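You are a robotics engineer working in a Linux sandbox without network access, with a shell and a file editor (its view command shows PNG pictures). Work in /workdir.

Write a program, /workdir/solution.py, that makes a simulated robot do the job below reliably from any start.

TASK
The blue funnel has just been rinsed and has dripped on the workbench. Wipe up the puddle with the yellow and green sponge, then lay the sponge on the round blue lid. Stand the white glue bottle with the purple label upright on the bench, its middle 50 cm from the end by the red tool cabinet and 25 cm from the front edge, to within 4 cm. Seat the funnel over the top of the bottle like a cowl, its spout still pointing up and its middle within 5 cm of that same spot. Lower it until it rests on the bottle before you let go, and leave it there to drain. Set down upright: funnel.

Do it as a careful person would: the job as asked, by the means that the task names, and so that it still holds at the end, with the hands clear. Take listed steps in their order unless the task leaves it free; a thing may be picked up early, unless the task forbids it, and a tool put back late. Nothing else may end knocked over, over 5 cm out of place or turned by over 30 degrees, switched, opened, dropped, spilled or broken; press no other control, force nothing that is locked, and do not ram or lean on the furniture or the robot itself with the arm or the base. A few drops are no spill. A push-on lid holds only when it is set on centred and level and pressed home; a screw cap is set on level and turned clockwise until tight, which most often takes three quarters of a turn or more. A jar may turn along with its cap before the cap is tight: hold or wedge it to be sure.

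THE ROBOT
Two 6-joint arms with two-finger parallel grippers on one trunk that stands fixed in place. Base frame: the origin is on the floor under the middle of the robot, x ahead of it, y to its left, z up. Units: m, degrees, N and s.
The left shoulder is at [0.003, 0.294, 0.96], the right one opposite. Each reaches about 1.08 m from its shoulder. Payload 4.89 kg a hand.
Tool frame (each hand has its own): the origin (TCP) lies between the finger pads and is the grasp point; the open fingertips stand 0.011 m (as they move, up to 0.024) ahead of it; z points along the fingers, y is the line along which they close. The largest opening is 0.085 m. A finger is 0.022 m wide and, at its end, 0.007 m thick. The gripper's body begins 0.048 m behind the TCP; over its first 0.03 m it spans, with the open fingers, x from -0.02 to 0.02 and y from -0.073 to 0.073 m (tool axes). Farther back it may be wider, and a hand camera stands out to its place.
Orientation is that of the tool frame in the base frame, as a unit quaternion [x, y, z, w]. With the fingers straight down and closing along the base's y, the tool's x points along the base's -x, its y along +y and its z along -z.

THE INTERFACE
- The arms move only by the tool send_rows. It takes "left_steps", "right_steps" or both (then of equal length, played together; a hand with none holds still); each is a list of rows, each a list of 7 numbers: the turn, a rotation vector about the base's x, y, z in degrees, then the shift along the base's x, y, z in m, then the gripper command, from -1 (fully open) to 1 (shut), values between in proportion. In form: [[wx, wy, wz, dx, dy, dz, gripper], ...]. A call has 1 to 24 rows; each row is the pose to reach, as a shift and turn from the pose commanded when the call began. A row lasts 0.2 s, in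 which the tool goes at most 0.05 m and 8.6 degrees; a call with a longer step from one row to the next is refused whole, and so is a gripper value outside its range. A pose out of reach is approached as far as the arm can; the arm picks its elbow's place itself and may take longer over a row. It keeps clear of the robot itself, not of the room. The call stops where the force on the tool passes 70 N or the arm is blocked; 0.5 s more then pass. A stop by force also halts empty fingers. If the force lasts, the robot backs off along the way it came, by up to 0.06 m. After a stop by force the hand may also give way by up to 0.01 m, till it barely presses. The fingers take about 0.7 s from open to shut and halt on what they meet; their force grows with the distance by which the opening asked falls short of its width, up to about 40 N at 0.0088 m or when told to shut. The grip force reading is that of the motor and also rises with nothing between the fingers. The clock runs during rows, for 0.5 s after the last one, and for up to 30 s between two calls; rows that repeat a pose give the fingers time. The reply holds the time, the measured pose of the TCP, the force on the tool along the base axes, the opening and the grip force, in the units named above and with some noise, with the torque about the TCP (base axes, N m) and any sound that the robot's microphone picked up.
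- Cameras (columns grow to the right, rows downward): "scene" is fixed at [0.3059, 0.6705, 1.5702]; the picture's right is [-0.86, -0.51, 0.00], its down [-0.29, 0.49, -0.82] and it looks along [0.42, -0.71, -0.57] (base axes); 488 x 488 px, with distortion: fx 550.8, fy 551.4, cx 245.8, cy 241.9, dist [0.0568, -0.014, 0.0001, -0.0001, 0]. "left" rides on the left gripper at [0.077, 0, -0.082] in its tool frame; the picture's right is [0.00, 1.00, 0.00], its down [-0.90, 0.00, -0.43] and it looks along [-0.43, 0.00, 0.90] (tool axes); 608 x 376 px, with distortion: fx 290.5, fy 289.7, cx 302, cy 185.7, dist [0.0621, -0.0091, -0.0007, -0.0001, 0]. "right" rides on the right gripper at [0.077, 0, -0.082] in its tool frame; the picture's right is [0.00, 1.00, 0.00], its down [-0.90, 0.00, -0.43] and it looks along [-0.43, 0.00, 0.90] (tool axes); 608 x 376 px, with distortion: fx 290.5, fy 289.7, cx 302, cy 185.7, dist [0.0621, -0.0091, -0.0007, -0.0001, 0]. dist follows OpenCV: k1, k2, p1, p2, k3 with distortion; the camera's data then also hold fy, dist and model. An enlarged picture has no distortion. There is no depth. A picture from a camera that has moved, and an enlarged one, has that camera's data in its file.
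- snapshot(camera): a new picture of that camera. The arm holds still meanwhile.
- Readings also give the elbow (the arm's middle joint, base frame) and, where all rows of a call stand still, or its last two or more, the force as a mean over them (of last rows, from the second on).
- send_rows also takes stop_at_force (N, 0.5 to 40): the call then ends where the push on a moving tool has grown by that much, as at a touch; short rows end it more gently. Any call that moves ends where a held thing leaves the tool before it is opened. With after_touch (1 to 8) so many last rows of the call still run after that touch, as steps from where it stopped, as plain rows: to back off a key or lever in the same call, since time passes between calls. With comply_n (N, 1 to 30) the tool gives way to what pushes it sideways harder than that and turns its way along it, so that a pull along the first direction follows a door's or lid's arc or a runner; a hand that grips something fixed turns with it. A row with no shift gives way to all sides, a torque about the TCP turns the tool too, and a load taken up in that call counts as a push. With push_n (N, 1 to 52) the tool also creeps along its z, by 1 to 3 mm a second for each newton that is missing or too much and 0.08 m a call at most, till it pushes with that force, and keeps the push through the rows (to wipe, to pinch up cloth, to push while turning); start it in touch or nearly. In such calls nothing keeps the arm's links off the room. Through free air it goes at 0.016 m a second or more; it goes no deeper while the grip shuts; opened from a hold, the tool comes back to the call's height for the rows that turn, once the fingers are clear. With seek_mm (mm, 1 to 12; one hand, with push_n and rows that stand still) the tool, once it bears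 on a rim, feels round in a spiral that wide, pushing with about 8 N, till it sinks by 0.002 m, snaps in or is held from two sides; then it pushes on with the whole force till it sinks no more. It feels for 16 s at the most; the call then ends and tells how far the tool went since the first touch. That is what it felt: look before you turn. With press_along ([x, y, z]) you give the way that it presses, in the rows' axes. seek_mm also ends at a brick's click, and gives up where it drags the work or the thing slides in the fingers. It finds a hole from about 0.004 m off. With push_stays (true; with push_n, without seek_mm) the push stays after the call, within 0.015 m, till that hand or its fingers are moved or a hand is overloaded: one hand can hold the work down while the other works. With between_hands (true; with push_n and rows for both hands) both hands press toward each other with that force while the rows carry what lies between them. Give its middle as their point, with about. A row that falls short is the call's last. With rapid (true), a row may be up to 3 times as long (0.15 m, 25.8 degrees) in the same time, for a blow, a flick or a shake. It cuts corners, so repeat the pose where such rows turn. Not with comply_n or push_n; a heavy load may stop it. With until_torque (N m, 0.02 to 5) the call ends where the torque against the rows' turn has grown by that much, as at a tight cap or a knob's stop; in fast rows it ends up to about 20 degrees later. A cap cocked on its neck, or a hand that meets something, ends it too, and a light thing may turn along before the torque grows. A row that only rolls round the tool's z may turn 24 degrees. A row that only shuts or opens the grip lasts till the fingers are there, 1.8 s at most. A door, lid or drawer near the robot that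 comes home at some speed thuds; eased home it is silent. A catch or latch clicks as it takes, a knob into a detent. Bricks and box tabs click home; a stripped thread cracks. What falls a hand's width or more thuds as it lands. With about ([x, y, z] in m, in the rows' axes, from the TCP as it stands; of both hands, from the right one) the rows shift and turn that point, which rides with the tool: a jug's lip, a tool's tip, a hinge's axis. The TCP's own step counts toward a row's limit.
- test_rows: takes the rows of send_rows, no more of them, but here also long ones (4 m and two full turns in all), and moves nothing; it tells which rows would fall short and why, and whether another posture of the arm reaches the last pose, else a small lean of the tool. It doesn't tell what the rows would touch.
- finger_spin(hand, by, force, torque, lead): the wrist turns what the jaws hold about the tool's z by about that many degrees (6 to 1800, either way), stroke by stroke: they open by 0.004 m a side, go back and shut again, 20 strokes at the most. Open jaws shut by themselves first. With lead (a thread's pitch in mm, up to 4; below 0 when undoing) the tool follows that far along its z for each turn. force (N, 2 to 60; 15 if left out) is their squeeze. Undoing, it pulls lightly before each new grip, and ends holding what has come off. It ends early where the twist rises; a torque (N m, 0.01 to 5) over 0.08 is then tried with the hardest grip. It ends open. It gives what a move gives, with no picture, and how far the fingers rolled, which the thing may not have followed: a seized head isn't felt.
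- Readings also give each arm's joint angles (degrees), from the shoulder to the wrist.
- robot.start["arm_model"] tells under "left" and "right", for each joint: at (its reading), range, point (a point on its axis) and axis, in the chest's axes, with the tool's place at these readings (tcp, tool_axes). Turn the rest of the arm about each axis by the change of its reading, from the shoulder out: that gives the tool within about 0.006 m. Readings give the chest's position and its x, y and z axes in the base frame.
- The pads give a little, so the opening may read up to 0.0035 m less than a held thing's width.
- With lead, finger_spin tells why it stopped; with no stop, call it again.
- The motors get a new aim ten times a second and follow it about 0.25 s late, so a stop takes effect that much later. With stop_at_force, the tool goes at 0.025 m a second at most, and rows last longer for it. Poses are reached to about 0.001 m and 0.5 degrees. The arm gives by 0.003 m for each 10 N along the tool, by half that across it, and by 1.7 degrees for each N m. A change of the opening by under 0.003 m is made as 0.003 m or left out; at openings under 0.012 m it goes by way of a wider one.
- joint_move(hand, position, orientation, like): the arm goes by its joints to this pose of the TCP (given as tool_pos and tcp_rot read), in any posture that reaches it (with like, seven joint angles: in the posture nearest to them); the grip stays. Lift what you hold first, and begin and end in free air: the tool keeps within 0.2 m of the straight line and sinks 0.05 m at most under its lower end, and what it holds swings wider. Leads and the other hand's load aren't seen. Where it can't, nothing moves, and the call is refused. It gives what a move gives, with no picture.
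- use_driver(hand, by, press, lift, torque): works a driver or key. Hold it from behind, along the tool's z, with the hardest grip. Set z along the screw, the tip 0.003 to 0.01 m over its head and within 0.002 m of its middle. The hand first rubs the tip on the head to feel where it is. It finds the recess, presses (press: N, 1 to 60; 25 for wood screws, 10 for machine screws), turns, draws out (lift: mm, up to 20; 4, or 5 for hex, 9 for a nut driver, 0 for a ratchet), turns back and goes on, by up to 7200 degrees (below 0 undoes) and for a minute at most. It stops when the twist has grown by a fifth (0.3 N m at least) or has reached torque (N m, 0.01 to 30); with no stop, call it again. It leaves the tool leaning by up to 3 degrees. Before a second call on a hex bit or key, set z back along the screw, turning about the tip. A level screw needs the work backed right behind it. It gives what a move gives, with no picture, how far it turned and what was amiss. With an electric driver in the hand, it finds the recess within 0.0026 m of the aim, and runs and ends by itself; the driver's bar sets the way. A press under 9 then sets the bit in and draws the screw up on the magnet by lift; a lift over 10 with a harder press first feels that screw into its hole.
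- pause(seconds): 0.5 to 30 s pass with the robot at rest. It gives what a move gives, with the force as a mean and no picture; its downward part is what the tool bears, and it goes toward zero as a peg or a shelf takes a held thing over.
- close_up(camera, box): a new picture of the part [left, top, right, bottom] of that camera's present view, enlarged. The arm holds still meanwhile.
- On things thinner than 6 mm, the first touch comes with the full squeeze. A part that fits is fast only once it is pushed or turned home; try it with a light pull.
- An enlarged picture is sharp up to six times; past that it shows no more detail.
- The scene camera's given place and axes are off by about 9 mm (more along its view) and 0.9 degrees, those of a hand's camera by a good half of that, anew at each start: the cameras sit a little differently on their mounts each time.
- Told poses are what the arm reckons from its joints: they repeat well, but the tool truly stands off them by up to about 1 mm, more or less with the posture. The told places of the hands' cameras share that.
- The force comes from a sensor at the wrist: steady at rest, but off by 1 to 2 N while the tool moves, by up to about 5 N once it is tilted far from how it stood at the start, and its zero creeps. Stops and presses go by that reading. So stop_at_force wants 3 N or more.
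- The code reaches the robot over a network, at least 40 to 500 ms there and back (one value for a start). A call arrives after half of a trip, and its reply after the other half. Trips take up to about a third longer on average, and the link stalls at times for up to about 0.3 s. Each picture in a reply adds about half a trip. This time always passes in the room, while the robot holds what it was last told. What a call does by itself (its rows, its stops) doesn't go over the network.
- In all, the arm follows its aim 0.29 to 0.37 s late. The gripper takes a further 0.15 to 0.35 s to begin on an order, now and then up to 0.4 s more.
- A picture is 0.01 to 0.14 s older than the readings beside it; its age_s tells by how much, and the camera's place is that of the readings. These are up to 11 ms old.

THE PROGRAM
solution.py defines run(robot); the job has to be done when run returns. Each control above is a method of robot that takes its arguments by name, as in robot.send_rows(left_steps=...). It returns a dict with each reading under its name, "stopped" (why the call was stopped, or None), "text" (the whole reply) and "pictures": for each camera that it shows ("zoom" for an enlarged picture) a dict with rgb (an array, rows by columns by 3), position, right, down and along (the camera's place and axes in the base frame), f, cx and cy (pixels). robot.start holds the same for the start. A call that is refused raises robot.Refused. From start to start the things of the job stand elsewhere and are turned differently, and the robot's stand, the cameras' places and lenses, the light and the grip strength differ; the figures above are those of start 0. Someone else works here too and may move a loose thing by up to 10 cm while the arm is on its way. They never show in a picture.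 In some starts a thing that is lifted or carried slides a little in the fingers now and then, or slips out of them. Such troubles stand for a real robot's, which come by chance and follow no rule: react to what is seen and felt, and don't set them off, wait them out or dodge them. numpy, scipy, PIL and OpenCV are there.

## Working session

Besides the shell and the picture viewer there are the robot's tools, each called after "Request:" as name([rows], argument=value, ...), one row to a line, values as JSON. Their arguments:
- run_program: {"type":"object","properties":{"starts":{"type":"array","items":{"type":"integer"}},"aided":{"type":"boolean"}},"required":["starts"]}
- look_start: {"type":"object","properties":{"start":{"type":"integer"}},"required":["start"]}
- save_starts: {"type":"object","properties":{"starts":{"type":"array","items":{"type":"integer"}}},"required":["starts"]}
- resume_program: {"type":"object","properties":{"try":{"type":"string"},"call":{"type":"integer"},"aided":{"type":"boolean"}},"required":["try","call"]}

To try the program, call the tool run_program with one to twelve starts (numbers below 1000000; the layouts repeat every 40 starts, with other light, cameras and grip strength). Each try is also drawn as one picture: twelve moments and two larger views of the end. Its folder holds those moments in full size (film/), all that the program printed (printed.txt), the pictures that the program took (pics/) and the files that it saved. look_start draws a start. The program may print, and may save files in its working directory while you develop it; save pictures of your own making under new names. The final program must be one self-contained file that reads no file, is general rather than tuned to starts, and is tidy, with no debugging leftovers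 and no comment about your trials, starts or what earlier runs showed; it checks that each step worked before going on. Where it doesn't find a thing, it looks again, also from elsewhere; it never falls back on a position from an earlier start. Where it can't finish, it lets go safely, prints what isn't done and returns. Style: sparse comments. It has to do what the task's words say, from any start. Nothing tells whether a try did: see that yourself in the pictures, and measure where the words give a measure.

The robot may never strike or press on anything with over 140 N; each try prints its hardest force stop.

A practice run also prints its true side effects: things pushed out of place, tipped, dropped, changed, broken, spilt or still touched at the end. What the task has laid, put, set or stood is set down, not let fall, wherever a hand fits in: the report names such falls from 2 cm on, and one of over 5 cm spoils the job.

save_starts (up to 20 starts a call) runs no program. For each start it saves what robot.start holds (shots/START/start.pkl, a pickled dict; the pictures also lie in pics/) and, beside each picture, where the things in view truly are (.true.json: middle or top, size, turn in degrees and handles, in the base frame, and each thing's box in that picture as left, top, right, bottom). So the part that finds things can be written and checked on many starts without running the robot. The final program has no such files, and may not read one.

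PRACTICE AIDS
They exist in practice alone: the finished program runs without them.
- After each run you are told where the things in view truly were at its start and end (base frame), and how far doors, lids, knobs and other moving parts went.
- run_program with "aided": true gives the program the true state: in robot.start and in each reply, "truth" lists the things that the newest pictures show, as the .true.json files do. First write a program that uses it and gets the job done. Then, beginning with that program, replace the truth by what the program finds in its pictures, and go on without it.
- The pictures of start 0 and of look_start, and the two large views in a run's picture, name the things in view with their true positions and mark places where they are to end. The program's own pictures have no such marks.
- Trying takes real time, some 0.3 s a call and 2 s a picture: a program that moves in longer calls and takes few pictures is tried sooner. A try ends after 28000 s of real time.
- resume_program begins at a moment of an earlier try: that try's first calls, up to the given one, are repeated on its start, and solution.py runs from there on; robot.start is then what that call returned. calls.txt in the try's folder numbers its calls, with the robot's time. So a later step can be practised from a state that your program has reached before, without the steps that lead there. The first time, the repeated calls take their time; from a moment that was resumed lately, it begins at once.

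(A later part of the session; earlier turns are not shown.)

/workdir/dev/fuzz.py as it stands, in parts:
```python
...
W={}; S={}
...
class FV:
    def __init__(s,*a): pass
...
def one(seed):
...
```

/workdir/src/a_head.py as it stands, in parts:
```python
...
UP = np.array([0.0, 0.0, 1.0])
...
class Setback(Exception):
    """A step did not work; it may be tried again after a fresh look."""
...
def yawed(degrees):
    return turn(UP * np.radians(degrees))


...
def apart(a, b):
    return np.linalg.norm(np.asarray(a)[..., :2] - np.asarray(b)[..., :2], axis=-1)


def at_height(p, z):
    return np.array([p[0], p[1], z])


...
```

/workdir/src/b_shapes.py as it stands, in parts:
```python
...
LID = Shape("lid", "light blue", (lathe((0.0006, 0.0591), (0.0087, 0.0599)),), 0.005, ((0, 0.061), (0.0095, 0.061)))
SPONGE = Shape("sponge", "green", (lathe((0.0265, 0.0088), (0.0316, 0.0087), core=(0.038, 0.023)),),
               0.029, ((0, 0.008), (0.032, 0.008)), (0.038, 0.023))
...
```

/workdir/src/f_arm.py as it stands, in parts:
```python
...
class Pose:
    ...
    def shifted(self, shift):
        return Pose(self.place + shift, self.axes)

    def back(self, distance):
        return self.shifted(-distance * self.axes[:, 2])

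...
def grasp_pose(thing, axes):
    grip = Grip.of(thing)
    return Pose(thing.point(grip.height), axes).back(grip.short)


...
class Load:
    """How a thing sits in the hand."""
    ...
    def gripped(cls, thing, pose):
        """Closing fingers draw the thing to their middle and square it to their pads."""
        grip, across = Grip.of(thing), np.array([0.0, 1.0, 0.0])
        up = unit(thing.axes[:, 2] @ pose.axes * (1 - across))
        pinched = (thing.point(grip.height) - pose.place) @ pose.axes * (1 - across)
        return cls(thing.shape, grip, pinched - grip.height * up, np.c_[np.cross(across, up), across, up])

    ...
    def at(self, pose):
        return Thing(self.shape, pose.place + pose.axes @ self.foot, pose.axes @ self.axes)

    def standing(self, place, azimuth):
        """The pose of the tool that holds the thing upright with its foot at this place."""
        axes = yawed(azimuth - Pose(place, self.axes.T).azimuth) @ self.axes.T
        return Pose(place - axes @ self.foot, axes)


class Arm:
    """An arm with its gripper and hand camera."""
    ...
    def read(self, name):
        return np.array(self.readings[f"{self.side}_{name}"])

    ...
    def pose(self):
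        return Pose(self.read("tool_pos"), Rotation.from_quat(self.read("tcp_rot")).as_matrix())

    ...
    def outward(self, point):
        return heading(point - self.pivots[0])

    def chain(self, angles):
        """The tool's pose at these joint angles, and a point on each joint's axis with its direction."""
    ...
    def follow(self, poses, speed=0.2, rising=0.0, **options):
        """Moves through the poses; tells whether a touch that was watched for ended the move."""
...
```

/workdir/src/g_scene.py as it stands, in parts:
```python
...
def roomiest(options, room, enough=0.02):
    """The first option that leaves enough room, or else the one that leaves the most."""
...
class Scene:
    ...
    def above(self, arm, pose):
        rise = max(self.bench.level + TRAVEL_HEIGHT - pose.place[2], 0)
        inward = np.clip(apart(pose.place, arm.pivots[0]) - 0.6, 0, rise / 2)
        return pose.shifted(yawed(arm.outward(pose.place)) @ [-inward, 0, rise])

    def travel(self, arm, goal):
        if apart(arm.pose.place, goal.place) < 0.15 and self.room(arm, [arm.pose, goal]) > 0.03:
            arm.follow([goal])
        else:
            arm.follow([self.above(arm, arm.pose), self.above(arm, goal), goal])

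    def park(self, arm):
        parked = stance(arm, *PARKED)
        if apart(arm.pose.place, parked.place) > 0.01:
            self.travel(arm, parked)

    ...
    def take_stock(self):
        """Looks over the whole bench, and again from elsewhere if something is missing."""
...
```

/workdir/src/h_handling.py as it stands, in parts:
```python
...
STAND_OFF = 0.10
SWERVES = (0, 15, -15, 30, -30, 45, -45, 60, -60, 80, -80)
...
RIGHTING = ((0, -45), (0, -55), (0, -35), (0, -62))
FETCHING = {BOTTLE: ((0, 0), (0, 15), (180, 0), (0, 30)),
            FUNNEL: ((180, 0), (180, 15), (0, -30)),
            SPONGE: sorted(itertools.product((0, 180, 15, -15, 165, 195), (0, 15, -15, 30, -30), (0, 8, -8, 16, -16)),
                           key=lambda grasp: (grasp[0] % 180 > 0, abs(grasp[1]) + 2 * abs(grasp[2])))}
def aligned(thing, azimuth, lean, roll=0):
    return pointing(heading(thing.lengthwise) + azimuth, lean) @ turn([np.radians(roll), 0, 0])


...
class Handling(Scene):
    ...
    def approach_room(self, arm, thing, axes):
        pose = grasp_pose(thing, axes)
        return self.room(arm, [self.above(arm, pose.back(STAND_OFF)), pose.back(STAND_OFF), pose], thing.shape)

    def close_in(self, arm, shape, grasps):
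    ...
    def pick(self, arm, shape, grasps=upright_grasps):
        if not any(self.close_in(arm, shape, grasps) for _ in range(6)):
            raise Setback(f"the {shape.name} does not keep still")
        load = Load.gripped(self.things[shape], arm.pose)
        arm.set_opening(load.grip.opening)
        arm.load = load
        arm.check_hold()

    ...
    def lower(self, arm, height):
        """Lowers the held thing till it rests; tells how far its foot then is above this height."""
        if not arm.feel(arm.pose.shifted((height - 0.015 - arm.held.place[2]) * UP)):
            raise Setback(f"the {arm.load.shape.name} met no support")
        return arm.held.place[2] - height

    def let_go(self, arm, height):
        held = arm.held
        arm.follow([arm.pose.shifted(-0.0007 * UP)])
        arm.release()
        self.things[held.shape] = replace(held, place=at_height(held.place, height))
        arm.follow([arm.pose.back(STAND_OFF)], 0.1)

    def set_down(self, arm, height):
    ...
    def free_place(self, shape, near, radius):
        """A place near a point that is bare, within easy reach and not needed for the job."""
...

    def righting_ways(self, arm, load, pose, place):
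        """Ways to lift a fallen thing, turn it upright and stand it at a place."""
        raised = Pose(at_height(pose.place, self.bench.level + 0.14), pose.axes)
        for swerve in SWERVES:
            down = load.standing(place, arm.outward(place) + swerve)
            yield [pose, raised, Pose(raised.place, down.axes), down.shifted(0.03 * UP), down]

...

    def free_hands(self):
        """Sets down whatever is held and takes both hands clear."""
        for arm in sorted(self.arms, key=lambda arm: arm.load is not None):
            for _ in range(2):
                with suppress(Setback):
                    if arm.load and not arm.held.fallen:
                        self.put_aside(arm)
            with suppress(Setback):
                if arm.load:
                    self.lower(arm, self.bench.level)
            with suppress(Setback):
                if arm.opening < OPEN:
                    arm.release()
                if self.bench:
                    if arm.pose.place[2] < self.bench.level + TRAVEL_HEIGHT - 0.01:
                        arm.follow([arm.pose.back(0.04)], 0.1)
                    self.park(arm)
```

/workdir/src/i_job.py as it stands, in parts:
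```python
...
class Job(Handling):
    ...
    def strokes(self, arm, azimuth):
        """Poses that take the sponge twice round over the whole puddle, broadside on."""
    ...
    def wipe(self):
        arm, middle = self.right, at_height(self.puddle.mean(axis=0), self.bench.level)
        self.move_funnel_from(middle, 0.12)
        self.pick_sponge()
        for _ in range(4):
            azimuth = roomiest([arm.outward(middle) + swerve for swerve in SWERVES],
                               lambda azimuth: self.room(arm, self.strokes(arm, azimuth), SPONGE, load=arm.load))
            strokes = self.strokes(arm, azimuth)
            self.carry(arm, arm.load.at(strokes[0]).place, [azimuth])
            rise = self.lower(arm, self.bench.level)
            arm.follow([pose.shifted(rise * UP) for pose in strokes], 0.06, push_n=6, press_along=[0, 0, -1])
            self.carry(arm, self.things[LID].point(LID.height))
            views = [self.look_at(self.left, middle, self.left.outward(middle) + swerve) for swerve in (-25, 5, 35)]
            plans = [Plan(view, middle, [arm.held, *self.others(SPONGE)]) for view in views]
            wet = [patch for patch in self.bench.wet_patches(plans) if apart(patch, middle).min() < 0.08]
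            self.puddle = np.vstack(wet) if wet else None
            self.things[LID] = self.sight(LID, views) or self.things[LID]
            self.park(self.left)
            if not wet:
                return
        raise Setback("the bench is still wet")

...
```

```bash
cd /workdir && time OMP_NUM_THREADS=1 OPENBLAS_NUM_THREADS=1 timeout 570 python dev/fuzz.py 0 60:460
```

```text
109 lid [ 0.74 -0.28] S [0.208 0.146] a-144 B [-0.041  0.629] F [0.087 0.465] | moved lid fetch | Setback: there is no clear way within reach. x12 / Not done: wiping up the puddle; laying the sponge on the lid; standing the bottle on its spot; seating the funnel
116 lid [ 0.69 -0.33] S [0.234 0.326] a-177 B [0.04  0.638] F [-0.034  0.46 ] | moved lid fetch | Setback: there is no clear way within reach. x12 / Not done: wiping up the puddle; laying the sponge on the lid; standing the bottle on its spot; seating the funnel
176 lid [ 0.74 -0.33] S [0.231 0.302] a-64 B [-0.008  0.669] F [-0.052  0.511] | fetch hit funnel | Done: 
230 lid [ 0.74 -0.33] S [0.229 0.338] a144 B [0.105 0.679] F [-0.03   0.564] | fetch hit funnel moved glue bottle | Done: 
274 lid [ 0.74 -0.28] S [0.17 0.3 ] a-155 B [0.05  0.623] F [0.011 0.36 ] | fetch fetch fetch fetch fetch fetch fetch fetch fetch fetch fetch fetch | Setback: there is no clear way within reach. x12 / Not done: wiping up the puddle; laying the sponge on the lid; standing the bottle on its spot; seating the funnel
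298 lid [ 0.74 -0.33] S [0.169 0.32 ] a-163 B [0.042 0.623] F [0.022 0.347] | fetch fetch fetch fetch fetch fetch fetch fetch fetch fetch fetch fetch | Setback: there is no clear way within reach. x12 / Not done: wiping up the puddle; laying the sponge on the lid; standing the bottle on its spot; seating the funnel
339 lid [ 0.69 -0.28] S [0.23  0.298] a69 B [0.037 0.635] F [-0.009  0.404] | moved lid fetch | Setback: there is no clear way within reach. x12 / Not done: wiping up the puddle; laying the sponge on the lid; standing the bottle on its spot; seating the funnel
341 lid [ 0.74 -0.28] S [0.172 0.317] a25 B [-0.021  0.663] F [-0.07   0.484] | moved sponge fetch hit funnel | Done: 
390 lid [ 0.74 -0.28] S [0.205 0.195] a69 B [0.054 0.676] F [0.075 0.407] | moved lid fetch | Setback: there is no clear way within reach. x12 / Not done: wiping up the puddle; laying the sponge on the lid; standing the bottle on its spot; seating the funnel
405 lid [ 0.74 -0.28] S [0.201 0.305] a-142 B [0.017 0.631] F [-0.073  0.333] | fetch | Setback: the left arm fell short: reach. / Done: 
10 of 400 odd; 194 fetches; benches 9
real	4m58.704s
user	9m46.641s
sys	0m1.756s
```

```bash
cd /workdir && cat > dev/fz1.py <<'E'
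import sys; args=sys.argv[1:]; __name__='x'
exec(open('/workdir/dev/fuzz.py').read())
INJ=int(args[0])
def where(): return ' < '.join('%s:%d'%(f.name,f.lineno) for f in traceback.extract_stack()[::-1] if '/src/' in f.filename)
init=Setback.__init__
def si(s,*a):
    Exception.__init__(s,*a); t=str(a[0])+' @ '+where()
    if t not in seen: seen.add(t); print('  ',t,file=sys.stderr)
Setback.__init__=si
s0=Arm.send
def s1(self,m,**o):
    n=len(S['ev']); p=self.pose
    try: return s0(self,m,**o)
    finally:
        if any(e[:3] in('hit','DRO') for e in S['ev'][n:]): print('  ',S['ev'][n:],self.side,p.place,'->',self.pose.place,self.pose.axes[:,2],where(),file=sys.stderr)
Arm.send=s1
for a in args[1:]:
    seen=set(); print(one(int(a))[1][:200],file=sys.stderr); print('   end',{k.name:v.place[:2] for k,v in W.items()},file=sys.stderr)
E
python dev/fz1.py 0 109 176 230 341 274 298 24 405 2>&1 | cut -c1-330
```

```text
   there is no clear way within reach @ roomiest:31 < close_in:36 < <genexpr>:52 < pick:52 < pick_sponge:186 < wipe:55 < work:140 < run:159
   there is no clear way within reach @ roomiest:31 < wipe:57 < work:140 < run:159
109 lid [ 0.74 -0.28] S [0.208 0.146] a-144 B [-0.041  0.629] F [0.087 0.465] | moved lid fetch | Setback: there is no clear way within reach. x12 / Not done: wiping up the puddle; laying the sponge o
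   end {'lid': array([ 0.763, -0.197]), 'sponge': array([ 0.86, -0.1 ]), 'glue bottle': array([0.699, 0.349]), 'funnel': array([0.827, 0.185])}
   there is no clear way within reach @ roomiest:31 < close_in:36 < <genexpr>:52 < pick:52 < pick_sponge:186 < wipe:55 < work:140 < run:159
   ['hit funnel'] left [ 0.81  -0.03   0.872] -> [ 0.81  -0.03   0.829] [ 0.341 -0.385 -0.858] follow:213 < feel:224 < lower:110 < bring_nearer:179 < pick_sponge:189 < wipe:55 < work:140 < run:159
176 lid [ 0.74 -0.33] S [0.231 0.302] a-64 B [-0.008  0.669] F [-0.052  0.511] | fetch hit funnel | Done: 
   end {'lid': array([ 0.74, -0.33]), 'sponge': array([ 0.74, -0.33]), 'glue bottle': array([ 0.841, -0.047]), 'funnel': array([ 0.841, -0.047])}
   there is no clear way within reach @ roomiest:31 < close_in:36 < <genexpr>:52 < pick:52 < pick_sponge:186 < wipe:55 < work:140 < run:159
   ['hit funnel'] left [ 0.8   -0.01   0.872] -> [ 0.8   -0.01   0.829] [ 0.322 -0.401 -0.858] follow:213 < feel:224 < lower:110 < bring_nearer:179 < pick_sponge:189 < wipe:55 < work:140 < run:159
230 lid [ 0.74 -0.33] S [0.229 0.338] a144 B [0.105 0.679] F [-0.03   0.564] | fetch hit funnel moved glue bottle | Done: 
   end {'lid': array([ 0.74, -0.33]), 'sponge': array([ 0.74, -0.33]), 'glue bottle': array([ 0.841, -0.047]), 'funnel': array([ 0.841, -0.047])}
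   there is no clear way within reach @ roomiest:31 < close_in:36 < <genexpr>:52 < pick:52 < pick_sponge:186 < wipe:55 < work:140 < run:159
   ['hit funnel'] left [0.78  0.03  0.872] -> [0.78  0.03  0.829] [ 0.512 -0.047 -0.858] follow:213 < feel:224 < lower:110 < bring_nearer:179 < pick_sponge:189 < wipe:55 < work:140 < run:159
341 lid [ 0.74 -0.28] S [0.172 0.317] a25 B [-0.021  0.663] F [-0.07   0.484] | moved sponge fetch hit funnel | Done: 
   end {'lid': array([ 0.74, -0.28]), 'sponge': array([ 0.74, -0.28]), 'glue bottle': array([0.839, 0.003]), 'funnel': array([0.839, 0.003])}
   there is no clear way within reach @ roomiest:31 < close_in:36 < <genexpr>:52 < pick:52 < pick_sponge:186 < wipe:55 < work:140 < run:159
   there is no clear way within reach @ roomiest:31 < bring_nearer:178 < pick_sponge:189 < wipe:55 < work:140 < run:159
   there is no clear way within reach @ roomiest:31 < carry:99 < put:131 < put_aside:144 < free_hands:211 < run:163
274 lid [ 0.74 -0.28] S [0.17 0.3 ] a-155 B [0.05  0.623] F [0.011 0.36 ] | fetch fetch fetch fetch fetch fetch fetch fetch fetch fetch fetch fetch | Setback: there is no clear way within reach. x12 /
   end {'lid': array([ 0.74, -0.28]), 'sponge': array([0.91, 0.02]), 'glue bottle': array([0.79 , 0.343]), 'funnel': array([0.751, 0.08 ])}
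   there is no clear way within reach @ roomiest:31 < close_in:36 < <genexpr>:52 < pick:52 < pick_sponge:186 < wipe:55 < work:140 < run:159
   there is no clear way within reach @ roomiest:31 < bring_nearer:178 < pick_sponge:189 < wipe:55 < work:140 < run:159
   there is no clear way within reach @ roomiest:31 < carry:99 < put:131 < put_aside:144 < free_hands:211 < run:163
298 lid [ 0.74 -0.33] S [0.169 0.32 ] a-163 B [0.042 0.623] F [0.022 0.347] | fetch fetch fetch fetch fetch fetch fetch fetch fetch fetch fetch fetch | Setback: there is no clear way within reach. x12
   end {'lid': array([ 0.74, -0.33]), 'sponge': array([ 0.909, -0.01 ]), 'glue bottle': array([0.782, 0.293]), 'funnel': array([0.762, 0.017])}
   there is no clear way within reach @ roomiest:31 < close_in:36 < <genexpr>:52 < pick:52 < pick_sponge:186 < wipe:55 < work:140 < run:159
   the right arm fell short: reach @ follow:218 < travel:72 < close_in:37 < <genexpr>:52 < pick:52 < pick_with_either:166 < bring_nearer:171 < pick_sponge:189 < wipe:55 < work:140 < run:159
24 lid [ 0.74 -0.38] S [0.185 0.197] a-157 B [0.034 0.672] F [0.044 0.543] | moved sponge fetch | Setback: the right arm fell short: reach. / Done: 
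   end {'lid': array([ 0.74, -0.38]), 'sponge': array([ 0.74, -0.38]), 'glue bottle': array([ 0.842, -0.098]), 'funnel': array([ 0.842, -0.098])}
   there is no clear way within reach @ roomiest:31 < close_in:36 < <genexpr>:52 < pick:52 < pick_sponge:186 < wipe:55 < work:140 < run:159
   the left arm fell short: reach @ follow:218 < travel:72 < park:77 < bring_nearer:181 < pick_sponge:189 < wipe:55 < work:140 < run:159
   the left arm fell short: reach @ follow:218 < travel:72 < park:77 < free_hands:221 < run:163
405 lid [ 0.74 -0.28] S [0.201 0.305] a-142 B [0.017 0.631] F [-0.073  0.333] | fetch | Setback: the left arm fell short: reach. / Done: 
   end {'lid': array([ 0.74, -0.28]), 'sponge': array([ 0.74, -0.28]), 'glue bottle': array([0.839, 0.003]), 'funnel': array([0.839, 0.003])}
```

```bash
cd /workdir && python - <<'E'
def sub(f,a,b):
    p='src/'+f; s=open(p).read(); assert s.count(a)==1,(f,a,s.count(a)); open(p,'w').write(s.replace(a,b))
def between(f,a,b,new):
    p='src/'+f; s=open(p).read(); i=s.index(a); j=s.index(b,i); open(p,'w').write(s[:i]+new+s[j:])
between('g_scene.py','    def travel(','    def park(','''    def way_to(self, arm, goal):
        """Straight to a pose near by, else over the top of everything with the wrist unwound."""
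        if apart(arm.pose.place, goal.place) < 0.15 and self.room(arm, [arm.pose, goal]) > 0.03:
            return [goal]
        raised, roll = self.above(arm, arm.pose), arm.angles[-1]
        way = [raised, self.above(arm, goal), goal]
        if abs(roll) > np.pi / 2:
            way.insert(1, Pose(raised.place, arm.chain(np.r_[arm.angles[:-1], roll / 2])[0].axes))
        return way

    def travel(self, arm, goal):
        arm.follow(self.way_to(arm, goal))

''')
sub('h_handling.py','''        return self.room(arm, [self.above(arm, pose.back(STAND_OFF)), pose.back(STAND_OFF), pose], thing.shape)
''','''        room = self.room(arm, [pose.back(STAND_OFF), pose], thing.shape)
        return room if room < 0 else min(room, self.room(arm, self.way_to(arm, pose.back(STAND_OFF)), thing.shape))
''')
between('h_handling.py','    def righting_ways','    def free_hands','''    def righting_ways(self, arm, load, pose):
        """Ways to lift a fallen thing, turn it upright and stand it at a free place."""
        place = self.free_place(load.shape, pose.place, load.shape.radius())
        raised = Pose(at_height(pose.place, self.bench.level + 0.14), pose.axes)
        for swerve in SWERVES:
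            down = load.standing(place, arm.outward(place) + swerve)
            yield [pose, raised, Pose(raised.place, down.axes), down.shifted(0.03 * UP), down]

    def fetching_ways(self, arm, load, pose):
        """Ways to bring a thing to a free place nearer by, a fallen one so that it points across the arm."""
        radius = max(load.shape.radius(), load.shape.height / 2) + 0.005
        angles = (90, -90, 60, -60) if load.at(pose).fallen else (0, 45, -45)
        lifted = pose.back(0.05)
        for shift in ((-0.15, 0, 0), (0, 0, 0)):
            place = at_height(self.free_place(load.shape, pose.place + shift, radius), pose.place[2])
            for rise, angle in itertools.product((0, 0.12), angles):
                down = Pose(place, yawed(angle) @ pose.axes)
                yield [pose, lifted, lifted.shifted(rise * UP), down.shifted((0.05 + rise) * UP), down]

    def take_along(self, shape, grasps, ways):
        """Takes a thing with the better placed arm, and by one of the ways to just above its end; returns that arm."""
        thing = self.things[shape]

        def room(option):
            arm, axes = option[0], aligned(thing, *option[1])
            pose, least = grasp_pose(thing, axes), self.approach_room(arm, thing, axes)
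            if least < 0:
                return least
            load = Load.gripped(thing, pose)
            return min(least, max(self.room(arm, way, shape, load=load) for way in ways(arm, load, pose)))

        arm, best = roomiest([(arm, grasp) for grasp in grasps for arm in self.arms], room)
        self.pick(arm, shape, lambda _, seen: [aligned(seen, *grasp) for grasp in (best, *grasps)])
        way = roomiest(ways(arm, arm.load, arm.pose), lambda way: self.room(arm, way, shape, load=arm.load))
        arm.follow(way[1:-1], 0.07)
        return arm

    def bring_nearer(self, shape):
        arm = self.take_along(shape, FETCHING[shape], self.fetching_ways)
        height = self.things[shape].place[2] if self.things[shape].fallen else self.bench.level
        self.lower(arm, height)
        self.let_go(arm, height)
        self.park(arm)
        self.take_stock()

    def pick_sponge(self):
        try:
            self.pick(self.right, SPONGE)
        except NoWay:
            self.park(self.right)
            self.bring_nearer(SPONGE)
            self.pick(self.right, SPONGE)

    def stand_up(self, shape):
        if shape not in self.things or not self.things[shape].fallen:
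            return
        try:
            arm = self.take_along(shape, RIGHTING, self.righting_ways)
        except NoWay:
            self.free_hands()
            self.bring_nearer(shape)
            arm = self.take_along(shape, RIGHTING, self.righting_ways)
        self.set_down(arm, self.bench.level)
        self.park(arm)

''')
sub('i_job.py','self.strokes(arm, azimuth), SPONGE, load=arm.load))','self.strokes(arm, azimuth), SPONGE, LID, load=arm.load))')
E
python dev/fz1.py 0 109 116 339 390 176 230 341 274 298 24 405 2>&1 | grep -v "close_in:3.*pick_sponge:[0-9]* < wipe" | cut -c1-300
```

```text
   there is no clear way within reach @ roomiest:31 < carry:100 < wipe:60 < work:140 < run:159
109 lid [ 0.74 -0.28] S [0.208 0.146] a-144 B [-0.041  0.629] F [0.087 0.465] | moved lid fetch | Setback: there is no clear way within reach. x12 / Not done: wiping up the puddle; laying the sponge o
   end {'lid': array([ 0.763, -0.197]), 'sponge': array([ 0.86, -0.1 ]), 'glue bottle': array([0.699, 0.349]), 'funnel': array([0.827, 0.185])}
   there is no clear way within reach @ roomiest:31 < carry:100 < wipe:60 < work:140 < run:159
116 lid [ 0.69 -0.33] S [0.234 0.326] a-177 B [0.04  0.638] F [-0.034  0.46 ] | moved lid fetch | Setback: there is no clear way within reach. x12 / Not done: wiping up the puddle; laying the sponge o
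   end {'lid': array([ 0.732, -0.243]), 'sponge': array([0.77, 0.  ]), 'glue bottle': array([0.73 , 0.308]), 'funnel': array([0.656, 0.13 ])}
   there is no clear way within reach @ roomiest:31 < carry:100 < wipe:60 < work:140 < run:159
339 lid [ 0.69 -0.28] S [0.23  0.298] a69 B [0.037 0.635] F [-0.009  0.404] | moved lid fetch | Setback: there is no clear way within reach. x12 / Not done: wiping up the puddle; laying the sponge on 
   end {'lid': array([ 0.649, -0.199]), 'sponge': array([0.78, 0.  ]), 'glue bottle': array([0.727, 0.355]), 'funnel': array([0.681, 0.124])}
   there is no clear way within reach @ roomiest:31 < carry:100 < wipe:60 < work:140 < run:159
390 lid [ 0.74 -0.28] S [0.205 0.195] a69 B [0.054 0.676] F [0.075 0.407] | moved lid fetch | Setback: there is no clear way within reach. x12 / Not done: wiping up the puddle; laying the sponge on th
   end {'lid': array([ 0.728, -0.215]), 'sponge': array([ 0.85, -0.14]), 'glue bottle': array([0.794, 0.396]), 'funnel': array([0.815, 0.127])}
   there is no clear way within reach @ roomiest:31 < take_along:180 < bring_nearer:185 < pick_sponge:197 < wipe:55 < work:140 < run:159
   there is no clear way within reach @ roomiest:31 < carry:100 < put:132 < put_aside:145 < free_hands:218 < run:163
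176 lid [ 0.74 -0.33] S [0.231 0.302] a-64 B [-0.008  0.669] F [-0.052  0.511] | fetch fetch fetch fetch | Setback: there is no clear way within reach. x4 / Done: 
   end {'lid': array([ 0.74, -0.33]), 'sponge': array([ 0.74, -0.33]), 'glue bottle': array([ 0.841, -0.047]), 'funnel': array([ 0.841, -0.047])}
   there is no clear way within reach @ roomiest:31 < take_along:180 < bring_nearer:185 < pick_sponge:197 < wipe:55 < work:140 < run:159
   there is no clear way within reach @ roomiest:31 < carry:100 < put:132 < put_aside:145 < free_hands:218 < run:163
230 lid [ 0.74 -0.33] S [0.229 0.338] a144 B [0.105 0.679] F [-0.03   0.564] | fetch fetch fetch moved glue bottle | Setback: there is no clear way within reach. x2 / Done: 
   end {'lid': array([ 0.74, -0.33]), 'sponge': array([ 0.74, -0.33]), 'glue bottle': array([ 0.841, -0.047]), 'funnel': array([ 0.841, -0.047])}
   there is no clear way within reach @ roomiest:31 < take_along:180 < bring_nearer:185 < pick_sponge:197 < wipe:55 < work:140 < run:159
341 lid [ 0.74 -0.28] S [0.172 0.317] a25 B [-0.021  0.663] F [-0.07   0.484] | moved sponge fetch | Setback: there is no clear way within reach. / Done: 
   end {'lid': array([ 0.74, -0.28]), 'sponge': array([ 0.74, -0.28]), 'glue bottle': array([0.839, 0.003]), 'funnel': array([0.839, 0.003])}
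274 lid [ 0.74 -0.28] S [0.17 0.3 ] a-155 B [0.05  0.623] F [0.011 0.36 ] | fetch | Done: 
   end {'lid': array([ 0.74, -0.28]), 'sponge': array([ 0.74, -0.28]), 'glue bottle': array([0.839, 0.003]), 'funnel': array([0.839, 0.003])}
298 lid [ 0.74 -0.33] S [0.169 0.32 ] a-163 B [0.042 0.623] F [0.022 0.347] | fetch moved glue bottle | Done: 
   end {'lid': array([ 0.74, -0.33]), 'sponge': array([ 0.74, -0.33]), 'glue bottle': array([ 0.841, -0.047]), 'funnel': array([ 0.841, -0.047])}
24 lid [ 0.74 -0.38] S [0.185 0.197] a-157 B [0.034 0.672] F [0.044 0.543] | moved sponge fetch | Done: 
   end {'lid': array([ 0.74, -0.38]), 'sponge': array([ 0.74, -0.38]), 'glue bottle': array([ 0.842, -0.098]), 'funnel': array([ 0.842, -0.098])}
405 lid [ 0.74 -0.28] S [0.201 0.305] a-142 B [0.017 0.631] F [-0.073  0.333] | fetch | Done: 
   end {'lid': array([ 0.74, -0.28]), 'sponge': array([ 0.74, -0.28]), 'glue bottle': array([0.839, 0.003]), 'funnel': array([0.839, 0.003])}
```

```bash
cd /workdir; ls; ls src dev; wc -l src/*.py
```

```text
dev
pics
runs
shots
solution.py
src
src_bak_018
start0
dev:
benches.pkl
build.py
data.py
ed.py
ev.py
events.py
ex1.py
ex2.py
ex3.py
ex4.py
fuzz.py
fz1.py
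hooks.py
kin.py
lib0.py
m.png
m2.png
mis1.py
mis2.py
mis3.py
montage.py
mp.py
off.py
old_job.py
plan.py
prof.py
rep.py
s.sh
shapefit.py
t1.py
t10.py
t11.py
t12.py
t13.py
t14.py
t15.py
t16.out
t16.py
t17.pkl
t17.py
t18.py
t19.py
t2.py
t3.py
t4.py
t5.py
t6.py
t7.py
t8.py
t9.py
tr.sh

src:
a_head.py
b_shapes.py
c_view.py
d_fit.py
e_bench.py
f_arm.py
g_scene.py
h_handling.py
i_job.py
   60 src/a_head.py
  100 src/b_shapes.py
  103 src/c_view.py
  174 src/d_fit.py
  145 src/e_bench.py
  238 src/f_arm.py
  172 src/g_scene.py
  230 src/h_handling.py
  166 src/i_job.py
 1388 total
```

```bash
cd /workdir; cat src/a_head.py src/b_shapes.py src/c_view.py src/d_fit.py
```

```text
"""Wipe up the puddle, lay the sponge on the lid, stand the glue bottle on its spot and seat the funnel on it."""
import itertools
from contextlib import suppress
from dataclasses import dataclass, replace
from functools import cached_property

import cv2
import numpy as np
from scipy import ndimage, sparse
from scipy.sparse.csgraph import dijkstra
from scipy.spatial.distance import cdist
from scipy.spatial.transform import Rotation

UP = np.array([0.0, 0.0, 1.0])
FROM_END, FROM_FRONT = 0.50, 0.25
OPEN = 0.085
REACH = 1.05


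class Setback(Exception):
    """A step did not work; it may be tried again after a fresh look."""


class NoWay(Setback):
    """No move was found that is both clear and within reach."""


def unit(v):
    return v / np.linalg.norm(v)


def turn(vector):
    return cv2.Rodrigues(np.array(vector, float))[0]


def turn_between(a, b):
    return Rotation.from_matrix(b @ a.T).as_rotvec()


def yawed(degrees):
    return turn(UP * np.radians(degrees))


def heading(v):
    return np.degrees(np.arctan2(v[1], v[0]))


def apart(a, b):
    return np.linalg.norm(np.asarray(a)[..., :2] - np.asarray(b)[..., :2], axis=-1)


def at_height(p, z):
    return np.array([p[0], p[1], z])


def pointing(azimuth, lean):
    """Tool axes with the fingers down, then leant outward along the azimuth."""
    return yawed(azimuth) @ turn([0, -np.radians(lean), 0]) @ np.diag([-1.0, 1.0, -1.0])


# ---------------------------------------------------------------- shapes

def lathe(*rings, core=(0.0, 0.0)):
    """Corners of a convex solid given as (height, radius) rings round a point or a rectangle."""
    angles = (np.arange(48) + 0.5) * np.pi / 24
    way = np.c_[np.cos(angles), np.sin(angles)]
    return np.vstack([np.c_[np.sign(way) * core + radius * way, np.full(48, z)] for z, radius in rings])


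@dataclass(frozen=True, eq=False)
class Shape:
    name: str
    colour: str
    parts: tuple  # the coloured parts, each convex
    eye: float  # height of their middle
    profile: tuple  # (height, radius) rings of the whole thing
    core: tuple = (0.0, 0.0)

    @cached_property
    def body(self):
        return lathe(*self.profile, core=self.core)

    @property
    def height(self):
        return self.profile[-1][0]

    def radius(self, height=0.0):
        return np.interp(height, *np.array(self.profile).T) + np.hypot(*self.core)


LID = Shape("lid", "light blue", (lathe((0.0006, 0.0591), (0.0087, 0.0599)),), 0.005, ((0, 0.061), (0.0095, 0.061)))
SPONGE = Shape("sponge", "green", (lathe((0.0265, 0.0088), (0.0316, 0.0087), core=(0.038, 0.023)),),
               0.029, ((0, 0.008), (0.032, 0.008)), (0.038, 0.023))
BOTTLE = Shape("glue bottle", "purple",
               (lathe((0.1328, 0.0143), (0.148, 0.0144), (0.1515, 0.0073)), lathe((0.149, 0.0073), (0.175, 0.0033))),
               0.146, ((0, 0.034), (0.096, 0.034), (0.128, 0.015), (0.148, 0.015), (0.175, 0.004)))
FUNNEL = Shape("funnel", "dark blue",
               (lathe((0.0015, 0.0568), (0.0053, 0.0575), (0.072, 0.0084)), lathe((0.068, 0.0085), (0.125, 0.0058))),
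               0.025, ((0, 0.075), (0.006, 0.058), (0.072, 0.009), (0.125, 0.006)))
LYING_BOTTLE = replace(BOTTLE, colour="white", eye=0.06, parts=(
    np.vstack([lathe((0, 0.016), (0.005, 0.021), (0.094, 0.021), core=(0, 0.012)), lathe((0.131, 0.0125))]),))
SEAT = 0.0895  # height of the funnel's rim when it rests on the bottle


@dataclass(eq=False)
class Thing:
    shape: Shape
    place: np.ndarray  # middle of its foot
    axes: np.ndarray
    match: float = 0.0

    def point(self, height):
        return self.place + height * self.axes[:, 2]

    @property
    def tilt(self):
        return np.degrees(np.arccos(np.clip(self.axes[2, 2], -1, 1)))

    @property
    def fallen(self):
        return self.tilt > 45

    @property
    def look(self):
        """The shape that it is known by in pictures."""
        return LYING_BOTTLE if self.shape is BOTTLE and self.fallen else self.shape

    @property
    def middle(self):
        return self.point(self.look.eye)

    @property
    def lengthwise(self):
        return self.axes[:, 2 if self.fallen else 0]

    @property
    def parts(self):
        return [part @ self.axes.T + self.place for part in self.look.parts]

    @property
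    def body(self):
        return self.shape.body @ self.axes.T + self.place

    def shifted(self, shift):
        return replace(self, place=self.place + shift)

    def moved(self, step):
        """Shifted by step[:3] and turned by step[3:] about its coloured middle."""
        axes = turn(step[3:]) @ self.axes
        return replace(self, place=self.middle + step[:3] - self.look.eye * axes[:, 2], axes=axes)

    def distance(self, points):
        offset = points - self.place
        height = offset @ self.axes[:, 2]
        radius = np.linalg.norm(offset - height[:, None] * self.axes[:, 2], axis=1)
        slices = np.linspace(0, self.shape.height, 18)
        beside = np.maximum(radius[:, None] - self.shape.radius(slices), 0)
        return np.hypot(beside, height[:, None] - slices).min(axis=1)


# ---------------------------------------------------------------- pictures

COLOURS = {  # ranges of hue and of saturation, least brightness
    "light blue": ((190, 218), (0.15, 1), 0.10),
    "dark blue": ((213, 250), (0.22, 1), 0.05),
    "purple": ((250, 315), (0.22, 1), 0.06),
    "green": ((80, 160), (0.13, 1), 0.08),
    "red": ((-15, 10), (0.55, 1), 0.12),
    "white": ((0, 360), (0, 0.27), 0.40),
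}
WOOD_TINT = np.array([1.28, 1.0, 0.72])


def white_balance(rgb):
    """Gains that take out a camera's colour cast, judged by the bench: the warmest large bright surface."""
    colours = cv2.blur(np.asarray(rgb, np.float32), (5, 5)).reshape(-1, 3) + 1
    tints = (colours / colours[:, 1:2])[colours[:, 1] > np.median(colours[:, 1])]
    warmth = tints[:, 0] / tints[:, 2]
    return np.float32(WOOD_TINT / np.median(tints[warmth > np.percentile(warmth, 60)], axis=0))


def sample(image, pixels):
    pixels = np.asarray(pixels, np.float32)
    return cv2.remap(image, pixels[..., 0], pixels[..., 1], cv2.INTER_LINEAR)


def fingertip(width):
    """How far the fingertips stand ahead of the TCP at this opening."""
    return 0.024 - 0.013 * (width / OPEN) ** 2


class View:
    """A picture without distortion, with the place and axes of its camera."""

    def __init__(self, picture, arm):
        self.arm = arm
        self.told_place = np.array(picture["position"], float)
        self.told_axes = Rotation.from_matrix([picture[k] for k in ("right", "down", "along")]).as_matrix()
        self.focal = np.array([picture["f"], picture.get("fy", picture["f"])])
        self.centre = np.array([picture["cx"], picture["cy"]])
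        self.rgb = np.asarray(picture["rgb"], np.float32) / 255 * arm.gains
        self.size = np.array(self.rgb.shape[1::-1])
        self.valid = np.ones(self.rgb.shape[:2], np.float32)
        if picture.get("dist") is not None:
            matrix = np.array([[self.focal[0], 0, self.centre[0]], [0, self.focal[1], self.centre[1]], [0, 0, 1]])
            lens = np.array(picture["dist"], float)
            self.rgb, self.valid = (cv2.undistort(image, matrix, lens) for image in (self.rgb, self.valid))
        self.masks, self.patches = {}, {}
        self.remount()
        self.hide(arm.fingers())

    def hide(self, parts):
        clear = (self.valid > 0.99) & ~self.silhouette(parts)
        self.valid = cv2.erode(clear.astype(np.float32), np.ones((3, 3)), borderValue=0)

    def remount(self):
        error = self.arm.mount_error
        self.place = self.told_place + error[:3] @ self.told_axes
        self.axes = turn(error[3:]).T @ self.told_axes

    def depth(self, points):
        return (points - self.place) @ self.axes[2]

    def project(self, points):
        q = (points - self.place) @ self.axes.T
        return q[..., :2] / np.maximum(q[..., 2:], 0.01) * self.focal + self.centre

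    def ray(self, pixel):
        return np.r_[(np.asarray(pixel) - self.centre) / self.focal, 1] @ self.axes

    def on_level(self, pixel, z):
        ray = self.ray(pixel)
        return self.place + ray * (z - self.place[2]) / min(ray[2], -1e-3)

    def silhouette(self, parts, margin=0):
        canvas = np.zeros(self.size[::-1] + 2 * margin, np.uint8)
        for part in parts:
            pixels = np.clip(self.project(part) + margin, -4000, 4000)
            cv2.fillConvexPoly(canvas, cv2.convexHull(np.round(pixels * 8).astype(np.int32)), 1, shift=3)
        return canvas.astype(bool)

    @cached_property
    def hsv(self):
        return cv2.cvtColor(cv2.GaussianBlur(self.rgb, (0, 0), 0.8), cv2.COLOR_RGB2HSV)

    def mask(self, colour):
        if colour not in self.masks:
            (low, high), (least, most), brightness = COLOURS[colour]
            h, s, v = np.moveaxis(self.hsv, 2, 0)
            mask = ((h - low) % 360 < high - low) & (s >= least) & (s <= most) & (v > brightness) & (self.valid > 0)
            mask = cv2.morphologyEx(mask.astype(np.uint8), cv2.MORPH_CLOSE, np.ones((3, 3)))
            self.masks[colour] = cv2.morphologyEx(mask, cv2.MORPH_OPEN, np.ones((2, 2))).astype(np.float32)
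        return self.masks[colour]

    def blobs(self, colour, most=6):
        """Middles and areas of the largest patches of a colour."""
        if colour not in self.patches:
            self.patches[colour] = cv2.connectedComponentsWithStats(self.mask(colour).astype(np.uint8))[2:]
        stats, middles = self.patches[colour]
        order = 1 + np.argsort(-stats[1:, cv2.CC_STAT_AREA])[:most]
        return [(middles[i], stats[i, cv2.CC_STAT_AREA]) for i in order if stats[i, cv2.CC_STAT_AREA] > 25]


# ---------------------------------------------------------------- fitting shapes to pictures

STANDING = np.array([0.05, 0.05, 1e-5, 1e-5, 1e-5, 0.5])  # how freely a fit may shift (m) and turn (rad)
UPRIGHT = np.array([0.05, 0.05, 0.003, 1e-5, 1e-5, 0.5])
AFLOAT = np.array([0.05, 0.05, 0.05, 1e-5, 1e-5, 0.5])
SLIDING = np.array([1e-5, 1e-5, 0.03, 1e-5, 1e-5, 1e-5])
LOOSE = np.array([0.05, 0.05, 0.03, 0.3, 0.3, 0.3])


def outline(view, thing):
    """Points on the thing's visible outline, and the outward direction of each in the picture."""
    hulls = []
    for part in thing.parts:
        if view.depth(part).min() < 0.02:
            return np.zeros((0, 3)), np.zeros((0, 2))
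        pixels = view.project(part)
        order = cv2.convexHull(pixels.astype(np.float32), returnPoints=False)[:, 0]
        sides = np.roll(pixels[order], -1, axis=0) - pixels[order]
        lengths = np.linalg.norm(sides, axis=1) + 1e-9
        hulls.append((part[order], pixels[order], sides[:, ::-1] * [1, -1] / lengths[:, None], lengths))
    spacing = max(2.0, sum(hull[3].sum() for hull in hulls) / 250)
    points, normals = [], []
    for hull in hulls:
        corners, _, outward, lengths = hull
        gone = np.r_[0, np.cumsum(lengths)]
        along = np.interp(np.arange(0, gone[-1], spacing), gone, np.arange(len(gone)))
        side = np.minimum(along.astype(int), len(lengths) - 1)
        spots = corners[side] + (along - side)[:, None] * (np.roll(corners, -1, axis=0) - corners)[side]
        free = np.ones(len(spots), bool)
        for other in hulls:
            if other is not hull:
                free &= (view.project(spots) @ other[2].T - (other[1] * other[2]).sum(axis=1)).max(axis=1) > 1
        points.append(spots[free])
        normals.append(outward[side][free])
    return np.vstack(points), np.vstack(normals)


def edge_gaps(view, thing, reach):
    """Pixel gaps from outline points to the colour's edge, their slopes per metre of shift, and the points."""
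    points, normals = outline(view, thing)
    if not len(points):
        return np.zeros(0), points, points
    pixels = view.project(points)
    steps = np.arange(-reach - 1, reach + 2)
    line = pixels[:, None] + steps[None, :, None] * normals[:, None]
    inside, valid = sample(view.mask(thing.look.colour), line) > 0.5, sample(view.valid, line) > 0.99
    edge = inside[:, :-2] & ~inside[:, 1:-1] & ~inside[:, 2:] & valid[:, 1:-1] & valid[:, 2:]
    found = edge.any(axis=1) & valid[:, reach + 1]
    gaps = steps[np.where(edge, np.abs(steps[:-2] + 0.5), np.inf).argmin(axis=1)] + 0.5
    for _ in range(2 if reach <= 4 else 0):
        # The true edge is where the colour is halfway between inside and outside.
        span = np.linspace(-3, 3, 13)
        colours = sample(view.rgb, pixels[:, None] + (gaps[:, None] + span)[..., None] * normals[:, None])
        colours = colours - colours[:, -2:].mean(axis=1, keepdims=True)
        contrast = colours[:, :2].mean(axis=1)
        strength = (contrast ** 2).sum(axis=1) + 1e-9
        share = (colours * contrast[:, None]).sum(axis=2) / strength[:, None]
        gaps = gaps + np.where(strength > 0.003, 6.5 * (np.clip(share, 0, 1).mean(axis=1) - 0.5), 0)
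    pull = normals * view.focal
    slopes = np.c_[pull, -(normals * (pixels - view.centre)).sum(axis=1)] @ view.axes / view.depth(points)[:, None]
    return gaps[found], slopes[found], points[found]


def weights(gaps, reach):
    return 1 / np.sqrt(1 + (gaps / max(0.7, reach / 3)) ** 2)


def pose_slopes(thing, slopes, points):
    return np.c_[slopes, np.cross(points - thing.middle, slopes)]


def match(thing, views):
    """From 0 to 1: how well the thing's outline holds its colour and parts it from the surroundings."""
    total = seen = 0.0
    for view in views:
        points, normals = outline(view, thing)
        if len(points) < 8:
            continue
        margin = max(2, 0.0015 * view.focal[0] / view.depth(points).mean())
        probes = view.project(points)[:, None] + np.array([-margin, 1.5 * margin])[None, :, None] * normals[:, None]
        visible = sample(view.valid, probes).min(axis=1) > 0.99
        colour = sample(view.mask(thing.look.colour), probes)
        total += (np.clip(colour[:, 0] - colour[:, 1], 0, 1) * visible).mean()
        seen += visible.mean()
    return total / (seen + 0.05 * len(views)) if views else 0.0


def fit(thing, views, freedom, reaches=(24, 16, 12, 8, 6, 4, 3, 3)):
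    """The thing moved so that its outline lies on the edges of its colour."""
    drift = np.zeros(6)
    for reach in reaches:
        rows, wanted = [np.eye(6)], [-drift / freedom]
        for view in views:
            gaps, slopes, points = edge_gaps(view, thing, reach)
            weight = weights(gaps, reach) / max(1.0, reach / 2)
            rows.append(pose_slopes(thing, slopes, points) * freedom * weight[:, None])
            wanted.append(gaps * weight)
        step = np.linalg.lstsq(np.vstack(rows), np.concatenate(wanted), rcond=None)[0] * freedom
        drift += step
        thing = thing.moved(step)
    return replace(thing, match=match(thing, views))


def resting(shape, fallen):
    """The thing in each of the ways that it can rest, with its coloured middle above the origin."""
    if not fallen:
        return [Thing(shape, np.zeros(3), yawed(yaw)) for yaw in ((0, 45, 90, 135) if shape is SPONGE else (0,))]
    things = []
    for pitch, roll, height in {BOTTLE: ((90, 0, 0.021), (90, 90, 0.032)), FUNNEL: ((113, 0, 0.047),)}[shape]:
        for yaw in range(0, 360, 45):
            thing = Thing(shape, np.zeros(3), yawed(yaw) @ turn([0, np.radians(pitch), 0]) @ yawed(roll))
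            things.append(thing.shifted(height * UP - thing.middle))
    return things


def search(shape, views, level, fallen=False, allowed=lambda thing: thing.place[0] < REACH):
    """The best fit among all patches of the shape's colour, for a thing that rests at this level."""
    guesses = []
    for view, thing in itertools.product(views, resting(shape, fallen)):
        for pixel, area in view.blobs(thing.look.colour):
            guess = thing.shifted(at_height(view.on_level(pixel, level + thing.middle[2]), level))
            if allowed(guess) and 0.3 < area / (view.silhouette(guess.parts).sum() + 1) < 3:
                guess = fit(guess, [view], STANDING, (16, 8, 6))
                guesses.append(replace(guess, match=match(guess, views)))
    chosen = []
    for guess in sorted(guesses, key=lambda thing: -thing.match):
        if sum(apart(guess.middle, other.middle) < 0.05 for other in chosen) < 3:
            chosen.append(guess)
    fits = [thing for thing in (fit(guess, views, STANDING) for guess in chosen[:7]) if allowed(thing)]
    return max(fits, key=lambda thing: thing.match, default=None)


def find_lid(views):
    """The lid at any height: its size in a picture tells how far away it is."""
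    fits = []
    for view in views:
        for pixel, area in view.blobs(LID.colour, 3):
            ray = view.ray(pixel)
            depth = view.focal[0] * LID.radius() * np.sqrt(np.pi * abs(ray[2]) / area)
            guess = fit(Thing(LID, view.place + depth * ray, np.eye(3)), [view], AFLOAT, (16, 8, 6))
            fits.append(fit(guess, views, AFLOAT))
    return max(fits, key=lambda thing: thing.match, default=None)


def calibrate(things, views, arms):
    """Adjusts the hand cameras' mounts, the things' places and their common level together."""
    mount_spread = np.repeat([0.003, 0.006], 3)
    first = 6 * len(arms)
    count = first + 3 * len(things) + 1
    spread = np.r_[np.tile(mount_spread, len(arms)), np.tile([0.05, 0.05, 0.5], len(things)), 0.05]
    for reach in (10, 8, 6, 4, 4, 3, 3):
        rows, wanted = [np.eye(count)], [np.zeros(count)]
        wanted[0][:first] = -np.concatenate([arm.mount_error / mount_spread for arm in arms])
        for view, (i, thing) in itertools.product(views, enumerate(things)):
            gaps, slopes, points = edge_gaps(view, thing, reach)
            own = pose_slopes(thing, slopes, points)
            row = np.zeros((len(gaps), count))
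            k = 6 * arms.index(view.arm)
            row[:, k:k + 6] = -np.c_[slopes @ view.axes.T, np.cross(points - view.place, slopes) @ view.axes.T]
            row[:, first + 3 * i:first + 3 * i + 3] = own[:, [0, 1, 5]]
            row[:, -1] = own[:, 2]
            weight = weights(gaps, reach) * 8 / np.sqrt(len(gaps) + 40)
            rows.append(row * spread * weight[:, None])
            wanted.append(gaps * weight)
        step = np.linalg.lstsq(np.vstack(rows), np.concatenate(wanted), rcond=None)[0] * spread
        for arm, change in zip(arms, step[:first].reshape(-1, 6)):
            arm.mount_error = arm.mount_error + change
        for view in views:
            view.remount()
        things = [thing.moved(np.array([x, y, step[-1], 0, 0, yaw]))
                  for thing, (x, y, yaw) in zip(things, step[first:-1].reshape(-1, 3))]
    return things
```

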